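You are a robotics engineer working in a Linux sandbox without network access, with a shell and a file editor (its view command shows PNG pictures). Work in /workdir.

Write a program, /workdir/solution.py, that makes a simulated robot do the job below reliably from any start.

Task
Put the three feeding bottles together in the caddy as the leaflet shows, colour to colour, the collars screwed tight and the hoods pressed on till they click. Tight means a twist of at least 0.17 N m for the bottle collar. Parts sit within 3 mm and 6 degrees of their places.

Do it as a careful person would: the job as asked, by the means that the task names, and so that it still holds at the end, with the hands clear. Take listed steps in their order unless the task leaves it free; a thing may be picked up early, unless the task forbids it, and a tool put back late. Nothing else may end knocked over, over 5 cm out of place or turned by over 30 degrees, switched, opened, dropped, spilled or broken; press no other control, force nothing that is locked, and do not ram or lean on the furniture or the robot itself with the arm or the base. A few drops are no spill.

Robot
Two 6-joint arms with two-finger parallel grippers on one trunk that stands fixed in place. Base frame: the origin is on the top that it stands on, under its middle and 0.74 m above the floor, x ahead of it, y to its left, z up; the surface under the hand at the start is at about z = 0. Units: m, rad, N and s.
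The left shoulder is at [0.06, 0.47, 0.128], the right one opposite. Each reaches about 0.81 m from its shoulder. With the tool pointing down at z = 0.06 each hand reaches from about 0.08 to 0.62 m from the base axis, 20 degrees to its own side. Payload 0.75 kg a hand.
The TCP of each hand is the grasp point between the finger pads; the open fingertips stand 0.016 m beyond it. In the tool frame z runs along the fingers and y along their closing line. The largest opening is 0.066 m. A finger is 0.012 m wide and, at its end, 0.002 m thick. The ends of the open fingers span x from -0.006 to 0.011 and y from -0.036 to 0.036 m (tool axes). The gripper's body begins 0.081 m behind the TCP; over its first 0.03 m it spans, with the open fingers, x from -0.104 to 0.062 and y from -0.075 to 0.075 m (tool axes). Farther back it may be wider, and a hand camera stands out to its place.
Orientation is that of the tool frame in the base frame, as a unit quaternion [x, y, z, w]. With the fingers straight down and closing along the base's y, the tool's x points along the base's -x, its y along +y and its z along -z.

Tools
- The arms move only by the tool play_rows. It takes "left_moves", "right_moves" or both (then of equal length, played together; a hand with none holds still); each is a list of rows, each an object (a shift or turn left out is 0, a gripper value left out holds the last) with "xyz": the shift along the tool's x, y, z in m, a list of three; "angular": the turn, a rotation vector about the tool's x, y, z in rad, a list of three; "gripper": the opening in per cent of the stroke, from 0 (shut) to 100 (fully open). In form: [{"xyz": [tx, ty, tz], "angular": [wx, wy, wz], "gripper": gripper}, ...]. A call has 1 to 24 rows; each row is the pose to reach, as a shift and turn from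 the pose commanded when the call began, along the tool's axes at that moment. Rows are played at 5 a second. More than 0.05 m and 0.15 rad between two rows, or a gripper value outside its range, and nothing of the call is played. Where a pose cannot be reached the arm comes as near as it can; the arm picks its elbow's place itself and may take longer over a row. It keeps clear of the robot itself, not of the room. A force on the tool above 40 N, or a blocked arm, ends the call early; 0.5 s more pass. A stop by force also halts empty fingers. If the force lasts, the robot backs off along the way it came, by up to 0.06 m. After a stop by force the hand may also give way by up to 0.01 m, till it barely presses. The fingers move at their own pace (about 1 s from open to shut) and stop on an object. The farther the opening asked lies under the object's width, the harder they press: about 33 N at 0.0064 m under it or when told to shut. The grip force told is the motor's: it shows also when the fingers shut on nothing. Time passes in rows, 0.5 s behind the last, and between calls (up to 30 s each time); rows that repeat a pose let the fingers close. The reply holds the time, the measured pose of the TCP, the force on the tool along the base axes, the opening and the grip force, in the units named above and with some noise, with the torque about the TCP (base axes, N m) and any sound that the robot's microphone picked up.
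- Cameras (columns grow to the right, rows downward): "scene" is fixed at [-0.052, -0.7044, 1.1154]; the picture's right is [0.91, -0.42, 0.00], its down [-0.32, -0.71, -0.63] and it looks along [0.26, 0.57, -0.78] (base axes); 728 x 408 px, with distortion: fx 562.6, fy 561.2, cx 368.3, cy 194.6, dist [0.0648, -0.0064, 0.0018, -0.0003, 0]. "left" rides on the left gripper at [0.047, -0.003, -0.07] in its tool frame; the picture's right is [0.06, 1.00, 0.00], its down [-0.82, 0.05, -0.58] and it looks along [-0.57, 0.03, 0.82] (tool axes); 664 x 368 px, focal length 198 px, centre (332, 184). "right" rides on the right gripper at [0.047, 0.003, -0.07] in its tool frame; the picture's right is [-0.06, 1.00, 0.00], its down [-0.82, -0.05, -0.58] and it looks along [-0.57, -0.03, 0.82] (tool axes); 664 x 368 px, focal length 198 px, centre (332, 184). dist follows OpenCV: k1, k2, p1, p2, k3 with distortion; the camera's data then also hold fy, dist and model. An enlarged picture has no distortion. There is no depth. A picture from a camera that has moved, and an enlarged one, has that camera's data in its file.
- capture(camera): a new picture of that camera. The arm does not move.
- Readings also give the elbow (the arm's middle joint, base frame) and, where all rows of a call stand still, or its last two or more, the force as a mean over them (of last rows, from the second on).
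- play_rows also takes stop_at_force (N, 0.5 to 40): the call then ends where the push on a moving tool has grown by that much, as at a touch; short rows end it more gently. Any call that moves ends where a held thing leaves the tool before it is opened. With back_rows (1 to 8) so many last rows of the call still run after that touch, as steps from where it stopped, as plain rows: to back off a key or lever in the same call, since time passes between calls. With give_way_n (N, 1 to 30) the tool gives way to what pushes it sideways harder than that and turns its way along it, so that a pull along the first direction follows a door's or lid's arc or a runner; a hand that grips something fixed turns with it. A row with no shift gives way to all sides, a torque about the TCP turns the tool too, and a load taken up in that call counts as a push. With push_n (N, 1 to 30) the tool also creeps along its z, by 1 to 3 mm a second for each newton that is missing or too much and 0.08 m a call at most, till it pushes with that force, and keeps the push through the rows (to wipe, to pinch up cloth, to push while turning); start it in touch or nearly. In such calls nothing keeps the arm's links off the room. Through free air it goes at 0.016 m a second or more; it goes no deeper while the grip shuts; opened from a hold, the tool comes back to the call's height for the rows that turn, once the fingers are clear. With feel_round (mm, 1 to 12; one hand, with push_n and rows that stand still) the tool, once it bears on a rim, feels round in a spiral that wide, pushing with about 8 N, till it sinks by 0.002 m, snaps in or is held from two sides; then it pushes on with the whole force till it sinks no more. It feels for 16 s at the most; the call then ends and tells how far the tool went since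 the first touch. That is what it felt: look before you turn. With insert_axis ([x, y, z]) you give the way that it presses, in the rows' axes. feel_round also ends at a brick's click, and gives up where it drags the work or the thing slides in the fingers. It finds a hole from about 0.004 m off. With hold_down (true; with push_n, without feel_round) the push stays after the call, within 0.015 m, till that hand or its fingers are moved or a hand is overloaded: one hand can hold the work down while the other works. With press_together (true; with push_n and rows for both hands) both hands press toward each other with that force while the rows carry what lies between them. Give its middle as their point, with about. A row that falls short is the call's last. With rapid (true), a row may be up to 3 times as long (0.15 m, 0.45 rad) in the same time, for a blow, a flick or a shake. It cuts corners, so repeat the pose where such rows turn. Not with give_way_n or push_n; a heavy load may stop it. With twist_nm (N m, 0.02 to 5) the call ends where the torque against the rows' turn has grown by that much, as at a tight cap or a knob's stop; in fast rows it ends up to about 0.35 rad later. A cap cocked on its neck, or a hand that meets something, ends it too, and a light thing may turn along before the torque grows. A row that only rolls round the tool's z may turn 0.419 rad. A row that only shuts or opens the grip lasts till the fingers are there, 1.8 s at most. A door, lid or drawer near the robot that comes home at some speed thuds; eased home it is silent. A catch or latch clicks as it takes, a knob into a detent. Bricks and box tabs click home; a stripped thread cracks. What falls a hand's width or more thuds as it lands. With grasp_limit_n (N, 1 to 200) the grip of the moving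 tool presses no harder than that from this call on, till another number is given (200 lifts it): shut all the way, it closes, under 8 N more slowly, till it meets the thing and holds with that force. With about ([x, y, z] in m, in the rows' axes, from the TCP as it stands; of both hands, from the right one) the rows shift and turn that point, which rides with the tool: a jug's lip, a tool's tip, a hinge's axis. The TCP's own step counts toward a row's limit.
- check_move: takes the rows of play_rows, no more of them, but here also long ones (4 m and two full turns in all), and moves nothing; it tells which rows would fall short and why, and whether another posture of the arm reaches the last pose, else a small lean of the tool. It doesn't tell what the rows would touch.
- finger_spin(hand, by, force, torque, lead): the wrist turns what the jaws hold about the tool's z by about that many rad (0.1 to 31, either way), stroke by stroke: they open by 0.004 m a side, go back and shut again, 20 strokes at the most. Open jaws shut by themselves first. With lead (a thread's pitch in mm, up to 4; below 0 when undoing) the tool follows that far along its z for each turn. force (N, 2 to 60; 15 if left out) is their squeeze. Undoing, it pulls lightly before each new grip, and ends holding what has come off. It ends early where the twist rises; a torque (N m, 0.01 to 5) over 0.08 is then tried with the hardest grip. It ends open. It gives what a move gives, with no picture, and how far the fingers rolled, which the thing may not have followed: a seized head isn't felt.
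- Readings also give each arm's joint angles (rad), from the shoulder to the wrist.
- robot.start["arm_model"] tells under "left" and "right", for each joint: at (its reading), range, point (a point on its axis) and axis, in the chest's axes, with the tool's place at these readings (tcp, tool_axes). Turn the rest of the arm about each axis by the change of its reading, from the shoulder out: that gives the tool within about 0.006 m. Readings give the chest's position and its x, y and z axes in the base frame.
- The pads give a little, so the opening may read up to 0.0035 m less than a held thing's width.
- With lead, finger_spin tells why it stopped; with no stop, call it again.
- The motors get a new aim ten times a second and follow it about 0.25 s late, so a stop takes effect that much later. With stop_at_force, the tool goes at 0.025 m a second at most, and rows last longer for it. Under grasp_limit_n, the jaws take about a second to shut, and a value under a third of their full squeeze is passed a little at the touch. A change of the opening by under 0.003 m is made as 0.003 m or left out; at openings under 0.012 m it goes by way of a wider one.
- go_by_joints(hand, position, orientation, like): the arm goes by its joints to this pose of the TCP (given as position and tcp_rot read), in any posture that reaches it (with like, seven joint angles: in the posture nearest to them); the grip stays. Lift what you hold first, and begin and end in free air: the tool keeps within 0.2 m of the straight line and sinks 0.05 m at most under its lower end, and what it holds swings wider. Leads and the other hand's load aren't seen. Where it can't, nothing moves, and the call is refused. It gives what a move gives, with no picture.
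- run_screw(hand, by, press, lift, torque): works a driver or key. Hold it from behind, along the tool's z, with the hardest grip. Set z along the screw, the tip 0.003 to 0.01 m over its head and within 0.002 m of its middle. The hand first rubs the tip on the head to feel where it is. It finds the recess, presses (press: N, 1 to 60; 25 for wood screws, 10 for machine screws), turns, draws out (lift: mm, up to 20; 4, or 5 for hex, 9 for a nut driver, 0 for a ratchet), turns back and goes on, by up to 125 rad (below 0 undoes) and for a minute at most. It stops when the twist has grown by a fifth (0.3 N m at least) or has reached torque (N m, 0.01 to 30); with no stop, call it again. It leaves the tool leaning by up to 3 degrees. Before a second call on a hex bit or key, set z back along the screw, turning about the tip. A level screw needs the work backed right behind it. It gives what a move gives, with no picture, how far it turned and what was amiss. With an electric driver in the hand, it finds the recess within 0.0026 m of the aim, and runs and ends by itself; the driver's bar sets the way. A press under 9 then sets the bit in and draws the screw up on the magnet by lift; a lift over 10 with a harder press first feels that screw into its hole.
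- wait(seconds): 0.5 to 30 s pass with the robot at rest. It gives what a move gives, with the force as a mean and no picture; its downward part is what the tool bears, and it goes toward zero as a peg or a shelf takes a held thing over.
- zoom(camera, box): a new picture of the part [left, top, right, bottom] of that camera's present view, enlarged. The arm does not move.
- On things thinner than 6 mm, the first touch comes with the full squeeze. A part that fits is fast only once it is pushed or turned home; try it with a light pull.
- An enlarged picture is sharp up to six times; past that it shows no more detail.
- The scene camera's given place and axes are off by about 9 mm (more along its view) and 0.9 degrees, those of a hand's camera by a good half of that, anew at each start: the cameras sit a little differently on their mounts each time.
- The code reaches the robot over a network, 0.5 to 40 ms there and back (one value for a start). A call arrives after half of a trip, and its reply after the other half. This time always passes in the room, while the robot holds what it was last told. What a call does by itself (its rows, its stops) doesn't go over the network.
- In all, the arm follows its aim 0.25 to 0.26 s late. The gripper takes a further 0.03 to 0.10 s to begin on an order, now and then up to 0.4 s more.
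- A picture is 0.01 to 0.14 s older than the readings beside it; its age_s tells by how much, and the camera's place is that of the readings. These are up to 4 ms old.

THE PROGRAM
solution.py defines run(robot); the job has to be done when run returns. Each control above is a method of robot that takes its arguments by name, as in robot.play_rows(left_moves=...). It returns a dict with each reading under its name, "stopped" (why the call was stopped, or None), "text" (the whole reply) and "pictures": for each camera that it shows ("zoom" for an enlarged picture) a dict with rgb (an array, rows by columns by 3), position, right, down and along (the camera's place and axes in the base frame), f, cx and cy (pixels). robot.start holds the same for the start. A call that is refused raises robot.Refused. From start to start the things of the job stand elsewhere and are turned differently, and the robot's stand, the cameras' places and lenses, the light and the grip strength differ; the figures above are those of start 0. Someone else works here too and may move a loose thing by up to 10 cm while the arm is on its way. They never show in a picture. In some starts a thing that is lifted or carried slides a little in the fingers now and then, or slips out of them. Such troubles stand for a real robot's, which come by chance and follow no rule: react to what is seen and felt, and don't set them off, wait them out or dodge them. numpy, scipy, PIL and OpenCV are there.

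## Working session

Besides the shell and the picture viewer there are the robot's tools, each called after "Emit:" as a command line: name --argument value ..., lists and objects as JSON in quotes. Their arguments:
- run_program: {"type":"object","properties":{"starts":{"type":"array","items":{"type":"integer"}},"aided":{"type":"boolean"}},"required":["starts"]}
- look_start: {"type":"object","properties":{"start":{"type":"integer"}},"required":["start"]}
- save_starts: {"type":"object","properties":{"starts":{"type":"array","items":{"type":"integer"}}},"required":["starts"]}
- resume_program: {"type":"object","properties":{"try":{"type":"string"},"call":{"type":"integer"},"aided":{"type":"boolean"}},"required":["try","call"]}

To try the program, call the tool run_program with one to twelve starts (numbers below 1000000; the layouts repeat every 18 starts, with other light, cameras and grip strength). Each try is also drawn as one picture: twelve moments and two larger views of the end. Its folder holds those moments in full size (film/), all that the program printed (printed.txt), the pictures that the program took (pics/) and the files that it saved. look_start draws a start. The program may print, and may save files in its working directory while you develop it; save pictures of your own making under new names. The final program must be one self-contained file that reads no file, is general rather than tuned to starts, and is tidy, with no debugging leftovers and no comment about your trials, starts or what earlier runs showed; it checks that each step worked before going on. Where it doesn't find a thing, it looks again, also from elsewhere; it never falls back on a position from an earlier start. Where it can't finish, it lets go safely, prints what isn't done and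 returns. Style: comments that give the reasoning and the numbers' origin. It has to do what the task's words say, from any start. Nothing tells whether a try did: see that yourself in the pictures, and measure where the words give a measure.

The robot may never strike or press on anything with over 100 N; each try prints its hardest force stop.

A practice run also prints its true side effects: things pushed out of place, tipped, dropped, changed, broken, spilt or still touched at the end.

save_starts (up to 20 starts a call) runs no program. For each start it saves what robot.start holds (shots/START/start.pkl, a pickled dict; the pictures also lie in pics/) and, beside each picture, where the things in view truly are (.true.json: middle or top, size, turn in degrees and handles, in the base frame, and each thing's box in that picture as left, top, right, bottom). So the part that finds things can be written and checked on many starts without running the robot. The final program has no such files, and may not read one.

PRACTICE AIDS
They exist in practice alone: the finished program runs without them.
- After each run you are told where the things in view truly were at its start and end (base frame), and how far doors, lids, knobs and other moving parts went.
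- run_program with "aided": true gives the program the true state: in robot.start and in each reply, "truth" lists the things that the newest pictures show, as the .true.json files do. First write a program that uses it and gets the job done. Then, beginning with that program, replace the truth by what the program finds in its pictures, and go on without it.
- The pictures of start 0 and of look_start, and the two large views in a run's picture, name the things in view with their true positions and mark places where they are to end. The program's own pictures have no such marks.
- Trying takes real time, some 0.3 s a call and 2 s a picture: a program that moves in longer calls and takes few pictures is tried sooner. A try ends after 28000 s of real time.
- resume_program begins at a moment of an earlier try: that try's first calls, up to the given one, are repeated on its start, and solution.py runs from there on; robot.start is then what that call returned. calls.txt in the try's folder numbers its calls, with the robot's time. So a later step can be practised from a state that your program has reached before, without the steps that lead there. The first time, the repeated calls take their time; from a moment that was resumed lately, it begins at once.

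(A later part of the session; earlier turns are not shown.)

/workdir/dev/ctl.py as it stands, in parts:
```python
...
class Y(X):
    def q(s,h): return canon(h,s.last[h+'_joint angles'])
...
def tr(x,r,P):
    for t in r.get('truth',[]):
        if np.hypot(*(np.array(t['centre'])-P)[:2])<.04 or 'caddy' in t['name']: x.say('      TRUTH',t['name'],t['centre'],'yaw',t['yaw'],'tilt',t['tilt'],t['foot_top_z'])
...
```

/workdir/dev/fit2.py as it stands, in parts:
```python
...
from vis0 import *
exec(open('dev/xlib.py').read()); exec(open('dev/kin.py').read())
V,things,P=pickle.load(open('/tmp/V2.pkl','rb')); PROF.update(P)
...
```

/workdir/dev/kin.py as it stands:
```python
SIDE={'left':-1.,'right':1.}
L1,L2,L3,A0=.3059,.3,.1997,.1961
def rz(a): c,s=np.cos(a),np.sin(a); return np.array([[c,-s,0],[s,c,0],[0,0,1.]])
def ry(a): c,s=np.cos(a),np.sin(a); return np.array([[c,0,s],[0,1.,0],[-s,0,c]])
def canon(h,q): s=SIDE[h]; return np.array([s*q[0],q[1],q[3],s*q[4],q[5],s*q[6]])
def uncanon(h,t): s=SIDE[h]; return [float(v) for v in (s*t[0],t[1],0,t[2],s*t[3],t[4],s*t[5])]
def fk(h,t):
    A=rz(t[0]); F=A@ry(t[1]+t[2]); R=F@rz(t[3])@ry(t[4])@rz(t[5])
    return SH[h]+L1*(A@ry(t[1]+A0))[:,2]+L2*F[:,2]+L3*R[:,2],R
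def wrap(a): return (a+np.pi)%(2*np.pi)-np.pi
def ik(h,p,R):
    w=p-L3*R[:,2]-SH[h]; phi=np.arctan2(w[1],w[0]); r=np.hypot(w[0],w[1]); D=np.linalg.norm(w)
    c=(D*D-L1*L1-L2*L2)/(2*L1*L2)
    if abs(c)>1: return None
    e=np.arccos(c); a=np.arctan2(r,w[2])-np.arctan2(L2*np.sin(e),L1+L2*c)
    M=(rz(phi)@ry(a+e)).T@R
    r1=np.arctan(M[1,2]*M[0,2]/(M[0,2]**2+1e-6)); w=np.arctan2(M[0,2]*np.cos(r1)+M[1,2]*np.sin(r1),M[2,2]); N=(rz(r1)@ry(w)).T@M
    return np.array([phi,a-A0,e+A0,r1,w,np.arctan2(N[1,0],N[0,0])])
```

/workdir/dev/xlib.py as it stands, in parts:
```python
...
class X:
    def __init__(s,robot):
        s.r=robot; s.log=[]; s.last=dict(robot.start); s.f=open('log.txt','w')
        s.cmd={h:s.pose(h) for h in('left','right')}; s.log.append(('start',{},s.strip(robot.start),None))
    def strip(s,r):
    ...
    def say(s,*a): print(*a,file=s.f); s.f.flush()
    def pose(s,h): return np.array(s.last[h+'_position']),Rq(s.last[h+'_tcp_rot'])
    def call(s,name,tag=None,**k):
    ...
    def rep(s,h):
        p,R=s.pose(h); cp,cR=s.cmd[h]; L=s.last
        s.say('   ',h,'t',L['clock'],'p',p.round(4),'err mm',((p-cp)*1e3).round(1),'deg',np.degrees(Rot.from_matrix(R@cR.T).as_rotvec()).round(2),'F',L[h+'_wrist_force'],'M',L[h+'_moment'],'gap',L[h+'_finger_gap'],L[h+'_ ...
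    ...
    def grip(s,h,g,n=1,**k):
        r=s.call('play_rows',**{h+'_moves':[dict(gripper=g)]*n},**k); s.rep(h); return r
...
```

```bash
cd /workdir; d=$(ls -d runs/* | tail -1); grep -v '^#.*stopped=None' $d/log.txt | grep -v 'TRUTH bottle caddy .0.355, 0.124, 0.017. yaw -91' | sed 's/mrad \[[^]]*\]//; s/deg \[[^]]*\]//; s/  */ /g' | cut -c1-140; ls $d/pics/*.png | wc -l
```

```text
 left t 0.8 p [0.3269 0.1369 0.2128] err mm [-1. 1.7 -5.8] F [-10.9, 13.2, -9.0] M [-0.2, -0.19, 0.03] gap 0.066 0.1
 right t 1.6 p [ 0.3173 -0.158 0.216 ] err mm [-0.8 -1.7 -4. ] F [-7.4, -9.0, -4.6] M [0.22, -0.23, 0.03] gap 0.066 0.0
 right t 6.0 p [ 0.3479 -0.5581 0.2503] err mm [1.3 0.6 0.3] F [-9.1, 3.7, -7.8] gap 0.066 0.0 
===== bottle
 left t 9.7 p [0.2972 0.4737 0.2012] err mm [ 0.5 -1.3 0.2] F [10.1, -1.9, 5.8] gap 0.066 0.1 
 left t 11.3 p [0.2982 0.4752 0.1218] err mm [1. 0.5 0.9] F [1.2, -1.0, 6.8] gap 0.066 0.0 
 left t 12.4 p [0.2974 0.474 0.0762] err mm [-0.1 -0.5 0.6] F [0.9, -0.6, 7.3] gap 0.066 0.1 
 left t 14.1 p [0.2978 0.474 0.0757] err mm [-0.4 -0.1 1. ] F [-0.5, -0.2, 9.2] M [0.02, 0.36, 0.0] gap 0.0502 32.9
 left t 16.1 p [0.2954 0.4749 0.1993] err mm [-1.3 -0.1 -1.7] F [0.8, -2.0, -9.5] gap 0.0502 33.2 
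 left t 19.3 p [0.3551 0.2224 0.1996] err mm [-0.9 0.5 -0.6] F [-10.6, 9.2, -6.4] gap 0.0502 32.7 
 TRUTH vented feeding bottle [0.355, 0.218, 0.18] yaw 12.0 tilt 0 [0.123, 0.236]
 left t 20.9 p [0.3553 0.2216 0.1182] err mm [-1. 0.3 1.1] F [1.8, -1.7, 7.0] gap 0.0502 32.9 
 left t 21.8 p [0.3562 0.2208 0.1173] err mm [-0.1 -0.5 0.2] F [-2.8, 2.0, 2.5] gap 0.0502 33.1 
 TRUTH vented feeding bottle [0.356, 0.217, 0.097] yaw 11.0 tilt 0 [0.041, 0.153]
 foot to 0.03
 left t 23.4 p [0.3564 0.2209 0.1052] err mm [ 0.1 -0.3 0.1] F [2.2, -1.0, 6.4] gap 0.0502 32.9 
 foot to 0.02
 left t 24.8 p [0.3572 0.2211 0.0958] err mm [ 0.9 -0. 0.8] F [2.7, -1.9, 6.3] gap 0.0502 32.6 
 foot to 0.01
 left t 26.3 p [0.3567 0.2207 0.0836] err mm [ 0.4 -0.4 -1.4] F [2.4, -2.2, 5.1] gap 0.0502 33.2 
 foot to 0.004
 left t 27.4 p [0.3575 0.2204 0.0812] err mm [ 1.2 -0.6 2.3] F [-0.1, -1.1, 13.3] gap 0.0502 32.9 
 foot to 0
 left t 28.8 p [0.3585 0.2205 0.0806] err mm [ 2.2 -0.5 5.7] F [1.8, 0.2, 18.6] gap 0.0499 32.1 
 foot to -0.004
 left t 30.1 p [0.359 0.2204 0.08 ] err mm [ 2.7 -0.6 9.1] F [1.4, -0.2, 21.2] gap 0.0499 31.5 
 TRUTH vented feeding bottle [0.358, 0.218, 0.061] yaw 9.0 tilt 1 [0.004, 0.118]
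 left t 31.1 p [0.357 0.2207 0.0723] err mm [0.4 0.8 0.9] F [2.6, -0.6, 4.4] M [-0.18, -0.03, 0.05] gap 0.0658 0.1
 left t 33.1 p [0.3538 0.2229 0.1985] err mm [-2.4 1.2 -1.7] F [-0.2, 0.4, -9.2] gap 0.0658 0.0 
 TRUTH vented feeding bottle [0.357, 0.219, 0.061] yaw 9.0 tilt 0 [0.005, 0.117]
===== vent
 left t 35.5 p [0.4738 0.3328 0.1686] err mm [ 0. 0.2 -1.3] F [-13.7, 4.2, -4.5] gap 0.0528 0.1 
 left t 37.2 p [0.4761 0.332 0.0699] err mm [ 2.1 -0.1 1.3] F [3.9, -0.4, 5.9] gap 0.0528 0.2 
 left t 38.4 p [0.4768 0.3316 0.0248] err mm [ 2.7 -0.3 1.5] F [3.2, -0.9, 6.0] gap 0.0528 0.1 
 left t 39.3 p [0.4762 0.3307 0.0234] err mm [ 2.1 -1.2 0.1] F [15.0, -4.1, -3.7] gap 0.0528 0.1 
 left t 40.5 p [0.4759 0.3303 0.0234] err mm [ -2.2 0.1 -15.9] F [9.9, -2.8, -1.2] M [0.04, -0.28, -0.07] gap 0.0336 32.6
 left t 42.7 p [0.4749 0.3342 0.1684] err mm [ 1.1 1.6 -1.5] F [-2.0, 1.4, -9.0] gap 0.0336 32.3 
 left t 45.1 p [0.3577 0.223 0.1698] err mm [ 1.7 1.3 -0.4] F [11.8, -9.0, 1.8] gap 0.0336 33.0 
 TRUTH vented feeding bottle [0.357, 0.219, 0.061] yaw 9.0 tilt 0 [0.005, 0.117]
 TRUTH bottle vent [0.356, 0.22, 0.162] yaw 6.0 tilt 0 [0.146, 0.177]
 left t 46.1 p [0.358 0.2199 0.1478] err mm [ 0.2 -0.3 0.6] F [3.4, -1.2, 7.7] gap 0.0336 32.9 
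 TRUTH vented feeding bottle [0.357, 0.219, 0.061] yaw 9.0 tilt 0 [0.005, 0.117]
 TRUTH bottle vent [0.357, 0.217, 0.14] yaw 5.0 tilt 0 [0.124, 0.155]
 foot to 0.11
 left t 47.7 p [0.3582 0.2197 0.1344] err mm [ 0.4 -0.4 0.3] F [1.5, -2.5, 6.9] gap 0.0336 32.9 
 foot to 0.1
 left t 49.0 p [0.3622 0.2173 0.1344] err mm [ 4.4 -2.7 10.3] F [2.6, -2.9, 23.2] gap 0.0336 32.5 
 foot to 0.096
 left t 50.6 p [0.3634 0.2161 0.1349] err mm [ 5.6 -3.9 14.8] F [2.5, -1.5, 25.7] gap 0.0336 33.3 
 foot to 0.092
 left t 52.3 p [0.365 0.2145 0.1349] err mm [ 7.2 -5.5 18.8] F [4.9, -3.1, 31.6] gap 0.0336 33.2 
 TRUTH bottle caddy [0.356, 0.124, 0.017] yaw -91.0 tilt 0 [0.0, 0.034]
 TRUTH vented feeding bottle [0.36, 0.216, 0.062] yaw 9.0 tilt 5 [0.003, 0.122]
 TRUTH bottle vent [0.364, 0.212, 0.127] yaw 5.0 tilt 3 [0.111, 0.144]
 left t 53.3 p [0.3638 0.2156 0.1337] err mm [ 5.3 -3.8 17.2] F [-1.2, 0.6, 21.9] M [0.25, -0.45, 0.1] gap 0.0528 0.8
 left t 54.5 p [0.3583 0.2201 0.168 ] err mm [ 0.6 -0.2 -2.2] F [-0.2, -0.3, -8.5] gap 0.0526 0.1 
 TRUTH bottle caddy [0.356, 0.124, 0.017] yaw -91.0 tilt 0 [0.0, 0.034]
 TRUTH vented feeding bottle [0.356, 0.218, 0.061] yaw 12.0 tilt 0 [0.005, 0.117]
 TRUTH bottle vent [0.356, 0.219, 0.113] yaw 7.0 tilt 0 [0.097, 0.128]
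===== teat
 left t 56.7 p [0.2603 0.3196 0.1826] err mm [ 1.8 -0.2 1.6] F [8.7, -8.8, 4.3] gap 0.0466 0.0 
 left t 58.4 p [0.2592 0.316 0.0674] err mm [ 0.4 -3. -0. ] F [0.0, -2.5, 6.7] gap 0.0466 0.0 
 left t 59.6 p [0.2603 0.3153 0.0214] err mm [ 1.5 -3.2 -0.6] F [1.7, -1.1, 6.9] gap 0.0466 0.1 
 left t 60.5 p [0.2589 0.317 0.0203] err mm [ 0.1 -1.5 -1.7] F [6.3, -6.6, -6.3] gap 0.0466 0.0 
 left t 61.7 p [0.2591 0.3181 0.0202] err mm [-1.1 -0.1 -6.1] F [7.0, -4.0, 0.7] M [-0.22, -0.17, 0.05] gap 0.0182 33.1
 left t 63.9 p [0.2595 0.3208 0.1802] err mm [ 1. 1. -0.8] F [0.6, 0.1, -8.6] gap 0.0182 32.9 
 left t 65.9 p [0.3556 0.2248 0.1785] err mm [-0.4 3. -1.7] F [-8.9, 9.1, -5.9] gap 0.0182 32.5 
 TRUTH bottle caddy [0.356, 0.124, 0.017] yaw -91.0 tilt 0 [0.0, 0.034]
 TRUTH vented feeding bottle [0.356, 0.218, 0.061] yaw 12.0 tilt 0 [0.005, 0.117]
 TRUTH bottle teat [0.354, 0.222, 0.177] yaw 62.0 tilt 0 [0.158, 0.196]
 TRUTH bottle vent [0.356, 0.219, 0.113] yaw 7.0 tilt 0 [0.097, 0.128]
 left t 67.1 p [0.3574 0.2223 0.1544] err mm [1. 1. 0.] F [3.4, -1.1, 6.0] gap 0.0182 32.7 
 left t 68.0 p [0.3566 0.2225 0.1537] err mm [ 0.2 1.2 -0.7] F [0.5, 0.7, -1.5] gap 0.0182 32.6 
 left t 69.0 p [0.3561 0.2216 0.154 ] err mm [-0.3 0.3 -0.4] F [-2.3, 3.8, -3.9] gap 0.0182 33.0 
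 TRUTH bottle caddy [0.356, 0.124, 0.017] yaw -91.0 tilt 0 [0.0, 0.034]
 TRUTH vented feeding bottle [0.356, 0.218, 0.061] yaw 12.0 tilt 0 [0.005, 0.117]
 TRUTH bottle teat [0.354, 0.219, 0.153] yaw 62.0 tilt 0 [0.134, 0.172]
 TRUTH bottle vent [0.356, 0.219, 0.113] yaw 7.0 tilt 0 [0.097, 0.128]
 foot to 0.127
 left t 70.4 p [0.3579 0.2202 0.1485] err mm [ 1.5 -1.1 1.2] F [1.7, -1.0, 7.8] gap 0.0182 33.3 
 foot to 0.123
 left t 71.7 p [0.3591 0.219 0.1481] err mm [ 2.7 -2.3 4.8] F [5.9, -5.4, 13.0] gap 0.0182 33.2 
 foot to 0.12
 left t 73.1 p [0.3595 0.2189 0.1477] err mm [ 3. -2.3 7.4] F [7.3, -6.4, 19.7] gap 0.0182 32.7 
 TRUTH bottle caddy [0.356, 0.124, 0.017] yaw -91.0 tilt 0 [0.0, 0.034]
 TRUTH vented feeding bottle [0.357, 0.218, 0.061] yaw 12.0 tilt 1 [0.004, 0.117]
 TRUTH bottle teat [0.358, 0.216, 0.147] yaw 62.0 tilt 0 [0.128, 0.166]
 TRUTH bottle vent [0.357, 0.218, 0.112] yaw 7.0 tilt 1 [0.097, 0.128]
 left t 74.2 p [0.3562 0.2206 0.1411] err mm [-0.7 0.3 0.3] F [0.9, -2.1, 5.0] M [0.15, -0.02, 0.0] gap 0.0463 0.1
 left t 75.4 p [0.3551 0.2235 0.1775] err mm [-1.3 2. -2.7] F [-0.5, 1.1, -8.6] gap 0.0463 0.0 
 TRUTH bottle caddy [0.356, 0.124, 0.017] yaw -91.0 tilt 0 [0.0, 0.034]
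 TRUTH vented feeding bottle [0.356, 0.218, 0.061] yaw 12.0 tilt 0 [0.005, 0.117]
 TRUTH bottle teat [0.357, 0.218, 0.143] yaw 62.0 tilt 0 [0.124, 0.162]
 TRUTH bottle vent [0.357, 0.218, 0.113] yaw 6.0 tilt 0 [0.097, 0.128]
 TRUTH bottle caddy [0.356, 0.124, 0.017] yaw -91.0 tilt 0 [0.0, 0.034]
 TRUTH vented feeding bottle [0.356, 0.218, 0.061] yaw 12.0 tilt 0 [0.005, 0.117]
 TRUTH bottle teat [0.357, 0.218, 0.143] yaw 62.0 tilt 0 [0.124, 0.162]
 TRUTH bottle vent [0.357, 0.218, 0.113] yaw 6.0 tilt 0 [0.097, 0.128]
===== collar
 left t 78.4 p [0.2305 0.0075 0.2007] err mm [-0.6 -0.1 0.2] F [-8.8, 22.6, -9.9] gap 0.066 0.1 
 left t 80.4 p [0.2296 0.0059 0.0651] err mm [-1.7 -1.1 1.7] F [1.6, -5.0, 6.0] gap 0.066 0.1 
 left t 81.7 p [0.2303 0.006 0.0193] err mm [-0.9 -0.9 1. ] F [1.3, -4.4, 5.2] gap 0.066 0.2 
 left t 82.8 p [0.23 0.0065 0.0183] err mm [-1.2 -0.4 -0. ] F [-6.1, 14.9, 1.9] gap 0.066 0.1 
 left t 84.5 p [0.2311 0.0063 0.0184] err mm [-2.3 3.2 -6.4] F [-1.3, 1.8, 2.9] M [0.26, 0.0, -0.03] gap 0.0499 32.6
 left t 86.9 p [0.2316 0.0078 0.1976] err mm [ 0.5 0.2 -2.9] F [-7.0, 20.3, -9.7] gap 0.0499 32.7 
 left t 89.8 p [0.355 0.221 0.2018] err mm [-0.8 -1.2 0.7] F [11.8, -11.7, 5.4] gap 0.0499 33.2 
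 TRUTH bottle caddy [0.356, 0.124, 0.017] yaw -91.0 tilt 0 [0.0, 0.034]
 TRUTH vented feeding bottle [0.356, 0.218, 0.061] yaw 12.0 tilt 0 [0.005, 0.117]
 TRUTH bottle teat [0.357, 0.217, 0.143] yaw 62.0 tilt 0 [0.124, 0.162]
 TRUTH bottle vent [0.356, 0.218, 0.113] yaw 6.0 tilt 0 [0.097, 0.128]
 TRUTH bottle collar [0.353, 0.218, 0.197] yaw 161.0 tilt 0 [0.184, 0.21]
 left t 90.8 p [0.3563 0.2212 0.1871] err mm [ 0. -0.7 -0.1] F [2.2, -1.4, 6.7] gap 0.0499 32.7 
 TRUTH bottle caddy [0.356, 0.124, 0.017] yaw -91.0 tilt 0 [0.0, 0.034]
 TRUTH vented feeding bottle [0.356, 0.218, 0.061] yaw 12.0 tilt 0 [0.005, 0.117]
 TRUTH bottle teat [0.357, 0.217, 0.143] yaw 62.0 tilt 0 [0.124, 0.162]
 TRUTH bottle vent [0.356, 0.218, 0.113] yaw 6.0 tilt 0 [0.097, 0.128]
 TRUTH bottle collar [0.355, 0.218, 0.183] yaw 161.0 tilt 0 [0.169, 0.196]
 foot to 0.14
 left t 93.0 p [0.3556 0.2217 0.1599] err mm [-0.7 -0.1 0.7] F [2.4, -2.1, 6.4] gap 0.0499 32.4 
 foot to 0.125
 left t 94.6 p [0.3574 0.2214 0.1441] err mm [ 1. -0.3 -0. ] F [2.3, -2.2, 5.9] gap 0.0499 32.9 
 foot to 0.118
 left t 96.0 p [0.3578 0.2213 0.1377] err mm [ 1.4 -0.4 0.6] F [3.4, -1.9, 6.3] gap 0.0499 33.0 
 foot to 0.114
 left t 97.1 p [0.357 0.2215 0.1351] err mm [ 0.6 -0.2 2. ] F [7.1, -5.4, 4.7] gap 0.0499 32.7 
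 foot to 0.11
 left t 98.4 p [0.3567 0.2217 0.1288] err mm [ 0.3 0.1 -0.3] F [0.8, 0.3, 3.5] gap 0.0499 32.7 
 foot to 0.106
 left t 99.6 p [0.3574 0.2211 0.127 ] err mm [ 1. -0.5 1.9] F [1.1, -0.8, 9.3] gap 0.0499 32.6 
 TRUTH bottle caddy [0.356, 0.124, 0.017] yaw -91.0 tilt 0 [0.0, 0.034]
 TRUTH vented feeding bottle [0.356, 0.218, 0.061] yaw 12.0 tilt 0 [0.005, 0.117]
 TRUTH bottle teat [0.356, 0.219, 0.143] yaw 66.0 tilt 0 [0.124, 0.162]
 TRUTH bottle vent [0.356, 0.218, 0.112] yaw 0.0 tilt 0 [0.097, 0.128]
 TRUTH bottle collar [0.356, 0.218, 0.122] yaw 161.0 tilt 0 [0.109, 0.136]
 TRUTH bottle caddy [0.356, 0.124, 0.017] yaw -91.0 tilt 0 [0.0, 0.034]
 TRUTH vented feeding bottle [0.356, 0.218, 0.061] yaw 12.0 tilt 0 [0.005, 0.117]
 TRUTH bottle teat [0.356, 0.219, 0.143] yaw 66.0 tilt 0 [0.124, 0.162]
 TRUTH bottle vent [0.356, 0.218, 0.112] yaw 0.0 tilt 0 [0.097, 0.128]
 TRUTH bottle collar [0.356, 0.218, 0.122] yaw 161.0 tilt 0 [0.109, 0.136]
28
```

```bash
cd /workdir; tail -3 runs/008_start0/calls.txt; cat > dev/e5.py <<'EOF'
def exp(x,robot):
    h='left'; G=np.array([.3562,.2185,0])
    x.say([k for k in robot.start])
    def look(): r=x.call('capture',camera=h); tr(x,r,G)
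    for i in range(2):
        r=x.call('play_rows',left_moves=[dict(angular=[0,0,.3*k]) for k in range(1,6)],push_n=5); x.rep(h); look()
    r=x.call('finger_spin',hand=h,by=6.3,force=20,torque=.25,lead=3); x.rep(h); look()
    r=x.call('finger_spin',hand=h,by=6.3,force=20,torque=.25,lead=3); x.rep(h); look()
EOF
python3 - <<'EOF'
s=open('dev/xlib.py').read()
s=s.replace("        s.cmd={h:s.pose(h)","        if 'left_position' not in s.last: s.last.update(robot.wait(seconds=.5))\n        s.cmd={h:s.pose(h)")
open('dev/xlib.py','w').write(s)
EOF
cat dev/xlib.py dev/kin.py dev/ctl.py dev/e5.py > solution.py
cat > dev/show.sh <<'EOF'
d=${1:-$(ls -d runs/* | tail -1)}; grep -v '^#.*stopped=None' $d/log.txt | sed 's/mrad \[[^]]*\]//; s/deg \[[^]]*\]//; s/  */ /g; s/vented feeding //; s/TRUTH bottle /T /' | cut -c1-${2:-200}
EOF
```

```text
85 99.6 s play_rows
86 99.6 s capture
87 99.7 s zoom
```

Emit:
resume_program --try "008_start0" --call 87 --aided true

```text
start 0: the program ran to its end; ended at 215 s after 8 calls; force stops 0; side effects: feed bottle is still touched; picture: runs/009_start0/film.png
truly, at the start (base frame, m): bottle caddy middle [0.355, 0.124, 0.017], turned -91.0 degrees; vented feeding bottle middle [0.299, 0.473, 0.056], turned 53.0 degrees; bottle vent middle [0.303, 0.569, 0.016], turned -146.0 degrees; bottle teat middle [0.259, 0.317, 0.019], turned 61.0 degrees; vented feeding bottle middle [0.132, 0.209, 0.056], turned -174.0 degrees; bottle vent middle [0.533, 0.414, 0.016], turned 44.0 degrees; bottle teat middle [0.45, 0.142, 0.019], turned 94.0 degrees; vented feeding bottle middle [0.233, 0.213, 0.056], turned 45.0 degrees; bottle vent middle [0.475, 0.33, 0.016], turned 27.0 degrees; bottle teat middle [0.441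, -0.225, 0.019], turned -172.0 degrees; bottle collar middle [0.23, 0.004, 0.013], turned 131.0 degrees; bottle hood middle [0.529, 0.072, 0.025], turned -20.0 degrees; bottle collar middle [0.535, -0.15, 0.013], turned 141.0 degrees; bottle hood middle [0.341, -0.204, 0.025], turned 63.0 degrees; bottle collar middle [0.511, -0.242, 0.013], turned 114.0 degrees; bottle hood middle [0.356, -0.328, 0.025], turned -66.0 degrees
truly, at the end (base frame, m): bottle caddy middle [0.356, 0.124, 0.017], turned -91.0 degrees; vented feeding bottle middle [0.357, 0.217, 0.061], turned 3.0 degrees; bottle vent middle [0.303, 0.569, 0.016], turned -146.0 degrees; bottle teat middle [0.357, 0.216, 0.143], turned 57.0 degrees; vented feeding bottle middle [0.132, 0.209, 0.056], turned -174.0 degrees; bottle vent middle [0.533, 0.414, 0.016], turned 44.0 degrees; bottle teat middle [0.45, 0.142, 0.019], turned 94.0 degrees; vented feeding bottle middle [0.233, 0.213, 0.056], turned 45.0 degrees; bottle teat middle [0.441, -0.225, 0.019], turned -172.0 degrees; bottle collar middle [0.357, 0.217, 0.121], turned -14.0 degrees; bottle hood middle [0.529, 0.072, 0.025], turned -20.0 degrees; bottle collar middle [0.535, -0.15, 0.013], turned 141.0 degrees; bottle hood middle [0.341, -0.204, 0.025], turned 63.0 degrees; bottle collar middle [0.511, -0.242, 0.013], turned 114.0 degrees; bottle hood middle [0.356, -0.328, 0.025], turned -66.0 degrees; bottle leaflet middle [0.707, 0.18, 0.133], turned -91.0 degrees
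```

```bash
cd /workdir; sh dev/show.sh "" 400
```

```text
['stopped', 'text', 'clock', 'left_position', 'left_tcp_rot', 'left_wrist_force', 'left_moment', 'left_finger_gap', 'left_grasp_force', 'left_joint angles', 'left_elbow', 'right_position', 'right_tcp_rot', 'right_wrist_force', 'right_moment', 'right_finger_gap', 'right_grasp_force', 'right_joint angles', 'right_elbow', 'chest position', 'chest axes', '3.52 times; it has an f, cx and cy of its own'
 left t 101.2 p [0.3583 0.2206 0.126 ] err mm [ 0.8 -0.6 -0.9] F [2.7, -3.7, 7.4] M [0.02, 0.23, 0.07] gap 0.0499 32.7
 T caddy [0.356, 0.124, 0.017] yaw -91.0 tilt 0 [0.0, 0.034]
 T [0.357, 0.218, 0.061] yaw 5.0 tilt 0 [0.005, 0.117]
 T teat [0.358, 0.218, 0.143] yaw 59.0 tilt 0 [0.124, 0.162]
 T vent [0.358, 0.218, 0.113] yaw -7.0 tilt 0 [0.097, 0.128]
 T collar [0.357, 0.218, 0.122] yaw 74.0 tilt 0 [0.109, 0.135]
 left t 102.8 p [0.3584 0.2206 0.1252] err mm [ 0.9 -0.6 -1.7] F [6.5, -5.3, 13.2] M [0.12, 0.34, 0.09] gap 0.0497 31.8
 T caddy [0.356, 0.124, 0.017] yaw -91.0 tilt 0 [0.0, 0.034]
 T [0.357, 0.218, 0.061] yaw 5.0 tilt 0 [0.005, 0.117]
 T teat [0.358, 0.218, 0.143] yaw 59.0 tilt 0 [0.124, 0.162]
 T vent [0.358, 0.217, 0.112] yaw -7.0 tilt 0 [0.097, 0.128]
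 T collar [0.357, 0.217, 0.121] yaw -12.0 tilt 0 [0.108, 0.134]
#5 finger_spin None 81.5s pics=[] stopped=the arm has no room for the strokes
 TEXT ['fingers rolled: 0.052', 'strokes: 3', 'stopped: the arm has no room for the strokes']
 left t 159.4 p [0.3582 0.2194 0.1112] err mm [ 0.7 -1.8 -15.7] F [4.8, -4.2, 6.7] M [0.08, 0.35, 0.29] gap 0.0485 19.5
 T caddy [0.356, 0.124, 0.017] yaw -91.0 tilt 0 [0.0, 0.034]
 T [0.356, 0.218, 0.061] yaw 4.0 tilt 1 [0.005, 0.118]
 T teat [0.356, 0.217, 0.143] yaw 58.0 tilt 1 [0.124, 0.163]
 T vent [0.356, 0.217, 0.113] yaw -8.0 tilt 1 [0.097, 0.129]
 T collar [0.356, 0.217, 0.121] yaw -13.0 tilt 1 [0.108, 0.135]
#7 finger_spin None 80.8s pics=[] stopped=the arm has no room for the strokes
 TEXT ['fingers rolled: 0.052', 'strokes: 3', 'stopped: the arm has no room for the strokes']
 left t 214.5 p [0.3588 0.219 0.0975] err mm [ 1.3 -2.2 -29.4] F [5.7, -5.0, 10.6] M [0.03, 0.34, 0.33] gap 0.0499 19.1
 T caddy [0.356, 0.124, 0.017] yaw -91.0 tilt 0 [0.0, 0.034]
 T [0.357, 0.217, 0.061] yaw 3.0 tilt 1 [0.005, 0.117]
 T teat [0.357, 0.216, 0.143] yaw 57.0 tilt 1 [0.124, 0.162]
 T vent [0.357, 0.216, 0.113] yaw -9.0 tilt 1 [0.097, 0.128]
 T collar [0.357, 0.217, 0.121] yaw -14.0 tilt 1 [0.108, 0.135]
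```

```bash
cd /workdir; cat > dev/e5.py <<'EOF'
def exp(x,robot):
    h='left'; G=np.array([.3562,.2185,0])
    def look():
        r=x.call('zoom',camera=h,box=[200,60,464,206]); x.say('     ',[(t['name'].split()[-1],t['centre'],t['yaw'],t['tilt']) for t in r['truth'] if np.hypot(*(np.array(t['centre'])-G)[:2])<.04 and t['name'].split()[-1] in('bottle','collar','caddy')])
    def roll(a,n,**k): r=x.call('play_rows',left_moves=[dict(angular=[0,0,a*i/n]) for i in range(1,n+1)],**k); x.rep(h); x.say('   J7',x.q(h)[5]); return r
    roll(2.,6); look()
    for s in range(3):
        x.grip(h,95); roll(-4,10); x.grip(h,0); look()
        for i in range(4):
            roll(1.,4); look()
            if x.last['left_moment'][2]>.45: return
EOF
cat dev/xlib.py dev/kin.py dev/ctl.py dev/e5.py > solution.py
```

```text
(no output)
```

Emit:
resume_program --try "008_start0" --call 87 --aided true

```text
start 0: the program ran to its end; ended at 133 s after 38 calls; force stops 0; side effects: feed collar is still touched; picture: runs/010_start0/film.png
truly, at the start (base frame, m): bottle caddy middle [0.355, 0.124, 0.017], turned -91.0 degrees; vented feeding bottle middle [0.299, 0.473, 0.056], turned 53.0 degrees; bottle vent middle [0.303, 0.569, 0.016], turned -146.0 degrees; bottle teat middle [0.259, 0.317, 0.019], turned 61.0 degrees; vented feeding bottle middle [0.132, 0.209, 0.056], turned -174.0 degrees; bottle vent middle [0.533, 0.414, 0.016], turned 44.0 degrees; bottle teat middle [0.45, 0.142, 0.019], turned 94.0 degrees; vented feeding bottle middle [0.233, 0.213, 0.056], turned 45.0 degrees; bottle vent middle [0.475, 0.33, 0.016], turned 27.0 degrees; bottle teat middle [0.441, -0.225, 0.019], turned -172.0 degrees; bottle collar middle [0.23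, 0.004, 0.013], turned 131.0 degrees; bottle hood middle [0.529, 0.072, 0.025], turned -20.0 degrees; bottle collar middle [0.535, -0.15, 0.013], turned 141.0 degrees; bottle hood middle [0.341, -0.204, 0.025], turned 63.0 degrees; bottle collar middle [0.511, -0.242, 0.013], turned 114.0 degrees; bottle hood middle [0.356, -0.328, 0.025], turned -66.0 degrees
truly, at the end (base frame, m): bottle caddy middle [0.354, 0.124, 0.017], turned -90.0 degrees; vented feeding bottle middle [0.355, 0.219, 0.061], turned -131.0 degrees; bottle vent middle [0.303, 0.569, 0.016], turned -146.0 degrees; bottle teat middle [0.355, 0.217, 0.143], turned -77.0 degrees; vented feeding bottle middle [0.132, 0.209, 0.056], turned -174.0 degrees; bottle vent middle [0.533, 0.414, 0.016], turned 44.0 degrees; bottle teat middle [0.45, 0.142, 0.019], turned 94.0 degrees; vented feeding bottle middle [0.233, 0.213, 0.056], turned 45.0 degrees; bottle teat middle [0.441, -0.225, 0.019], turned -172.0 degrees; bottle collar middle [0.356, 0.218, 0.12], turned 81.0 degrees; bottle hood middle [0.529, 0.072, 0.025], turned -20.0 degrees; bottle collar middle [0.535, -0.15, 0.013], turned 141.0 degrees; bottle hood middle [0.341, -0.204, 0.025], turned 63.0 degrees; bottle collar middle [0.511, -0.242, 0.013], turned 114.0 degrees; bottle hood middle [0.356, -0.328, 0.025], turned -66.0 degrees; bottle leaflet middle [0.707, 0.18, 0.133], turned -91.0 degrees
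```

```bash
cd /workdir; sh dev/show.sh "" 400 | sed 's/err mm \[[^]]*\]//'
```

```text
 left t 101.4 p [0.3576 0.2209 0.1257]  F [2.1, -2.6, 8.7] M [0.06, 0.3, 0.08] gap 0.0499 32.7
 J7 1.901
 [('bottle', [0.357, 0.218, 0.061], 11.0, 0), ('collar', [0.357, 0.218, 0.122], 46.0, 0)]
 left t 102.4 p [0.3574 0.221 0.125 ]  F [-0.1, -0.9, 3.3] M [0.0, 0.05, 0.03] gap 0.0629 0.0
 left t 104.9 p [0.3573 0.2212 0.1225]  F [-0.9, 1.0, 1.4] M [-0.01, -0.08, -0.04] gap 0.0629 0.0
 J7 -2.068
 left t 106.4 p [0.3571 0.2214 0.1225]  F [-1.1, 2.7, 0.3] M [-0.25, -0.05, 0.02] gap 0.0509 32.7
 [('bottle', [0.356, 0.218, 0.061], 10.0, 0), ('collar', [0.356, 0.219, 0.122], 46.0, 0)]
 left t 107.9 p [0.3575 0.2211 0.1221]  F [5.4, -4.1, 8.5] M [0.4, 0.22, 0.05] gap 0.0509 32.7
 J7 -1.086
 [('bottle', [0.356, 0.218, 0.061], -25.0, 0), ('collar', [0.356, 0.218, 0.121], -11.0, 0)]
 left t 109.3 p [0.3575 0.2215 0.122 ]  F [5.2, -4.6, 5.8] M [0.25, 0.11, 0.08] gap 0.0509 32.7
 J7 -0.091
 [('bottle', [0.356, 0.218, 0.061], -57.0, 0), ('collar', [0.356, 0.219, 0.121], -68.0, 0)]
 left t 110.6 p [0.3575 0.2217 0.1218]  F [5.2, -4.1, 7.0] M [0.24, 0.16, 0.03] gap 0.0509 33.3
 J7 0.908
 [('bottle', [0.356, 0.219, 0.061], -89.0, 0), ('collar', [0.356, 0.219, 0.121], -125.0, 0)]
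 left t 112.0 p [0.3576 0.2215 0.1216]  F [5.3, -3.4, 5.9] M [0.08, 0.15, 0.09] gap 0.0509 32.4
 J7 1.908
 [('bottle', [0.356, 0.219, 0.061], -118.0, 1), ('collar', [0.356, 0.218, 0.121], 178.0, 1)]
 left t 113.0 p [0.3576 0.2217 0.1215]  F [1.7, -0.9, 2.3] M [-0.18, -0.09, 0.04] gap 0.0629 0.1
 left t 115.6 p [0.3563 0.222 0.1214]  F [-3.7, 3.6, -0.5] M [0.03, -0.14, -0.04] gap 0.0629 0.0
 J7 -2.066
 left t 117.0 p [0.3565 0.2219 0.1213]  F [0.5, -0.6, 4.6] M [0.36, 0.23, -0.06] gap 0.0492 32.6
 [('bottle', [0.356, 0.22, 0.061], -118.0, 1), ('collar', [0.355, 0.22, 0.121], 178.0, 1)]
 left t 118.4 p [0.3566 0.2219 0.1213]  F [-0.6, 0.2, 1.9] M [-0.04, -0.14, 0.04] gap 0.0494 33.3
 J7 -1.093
 [('bottle', [0.356, 0.218, 0.061], -157.0, 1), ('collar', [0.356, 0.219, 0.121], 121.0, 1)]
 left t 119.8 p [0.3572 0.2227 0.1213]  F [4.5, -1.5, 2.8] M [0.13, 0.1, 0.09] gap 0.0492 32.7
 J7 -0.098
 [('bottle', [0.356, 0.219, 0.061], 154.0, 1), ('collar', [0.357, 0.219, 0.121], 64.0, 1)]
 left t 121.2 p [0.358 0.2228 0.121 ]  F [5.7, -3.6, 5.0] M [0.24, 0.05, 0.05] gap 0.0492 33.3
 J7 0.906
 [('bottle', [0.356, 0.219, 0.061], 116.0, 1), ('collar', [0.357, 0.219, 0.121], 6.0, 1)]
 left t 122.5 p [0.3571 0.2217 0.1209]  F [-0.4, 0.1, 0.6] M [0.0, -0.06, 0.02] gap 0.0492 32.3
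 J7 1.906
 [('bottle', [0.355, 0.219, 0.061], 74.0, 1), ('collar', [0.355, 0.218, 0.121], -51.0, 1)]
 left t 123.5 p [0.3567 0.2221 0.1209]  F [-3.0, 3.1, -0.2] M [-0.26, -0.14, 0.07] gap 0.0624 0.0
 left t 126.1 p [0.3558 0.2224 0.121 ]  F [-2.1, 0.8, -2.1] M [-0.04, -0.13, -0.01] gap 0.0624 0.1
 J7 -2.068
 left t 127.5 p [0.3559 0.2224 0.121 ]  F [-1.0, 1.0, -0.4] M [-0.13, 0.11, 0.02] gap 0.0504 32.5
 [('bottle', [0.354, 0.22, 0.061], 73.0, 0), ('collar', [0.354, 0.22, 0.12], -51.0, 0)]
 left t 128.9 p [0.3566 0.2222 0.1205]  F [-3.0, 1.8, 0.4] M [-0.13, -0.31, 0.05] gap 0.0504 33.2
 J7 -1.094
 [('bottle', [0.355, 0.22, 0.061], 21.0, 0), ('collar', [0.355, 0.219, 0.12], -108.0, 0)]
 left t 130.3 p [0.3568 0.2226 0.1205]  F [-3.7, 3.9, -0.2] M [-0.04, -0.04, 0.06] gap 0.0504 32.2
 J7 -0.096
 [('bottle', [0.355, 0.22, 0.061], -26.0, 0), ('collar', [0.356, 0.22, 0.12], -165.0, 0)]
 left t 131.7 p [0.3568 0.2223 0.1205]  F [-3.0, 2.9, 0.0] M [-0.03, 0.01, 0.1] gap 0.0504 32.6
 J7 0.904
 [('bottle', [0.355, 0.219, 0.061], -80.0, 1), ('collar', [0.355, 0.219, 0.12], 138.0, 1)]
 left t 133.0 p [0.3571 0.2217 0.1207]  F [4.1, -2.6, 5.2] M [0.18, 0.1, 0.03] gap 0.0504 33.0
 J7 1.902
 [('bottle', [0.355, 0.219, 0.061], -131.0, 1), ('collar', [0.356, 0.218, 0.12], 81.0, 1)]
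```

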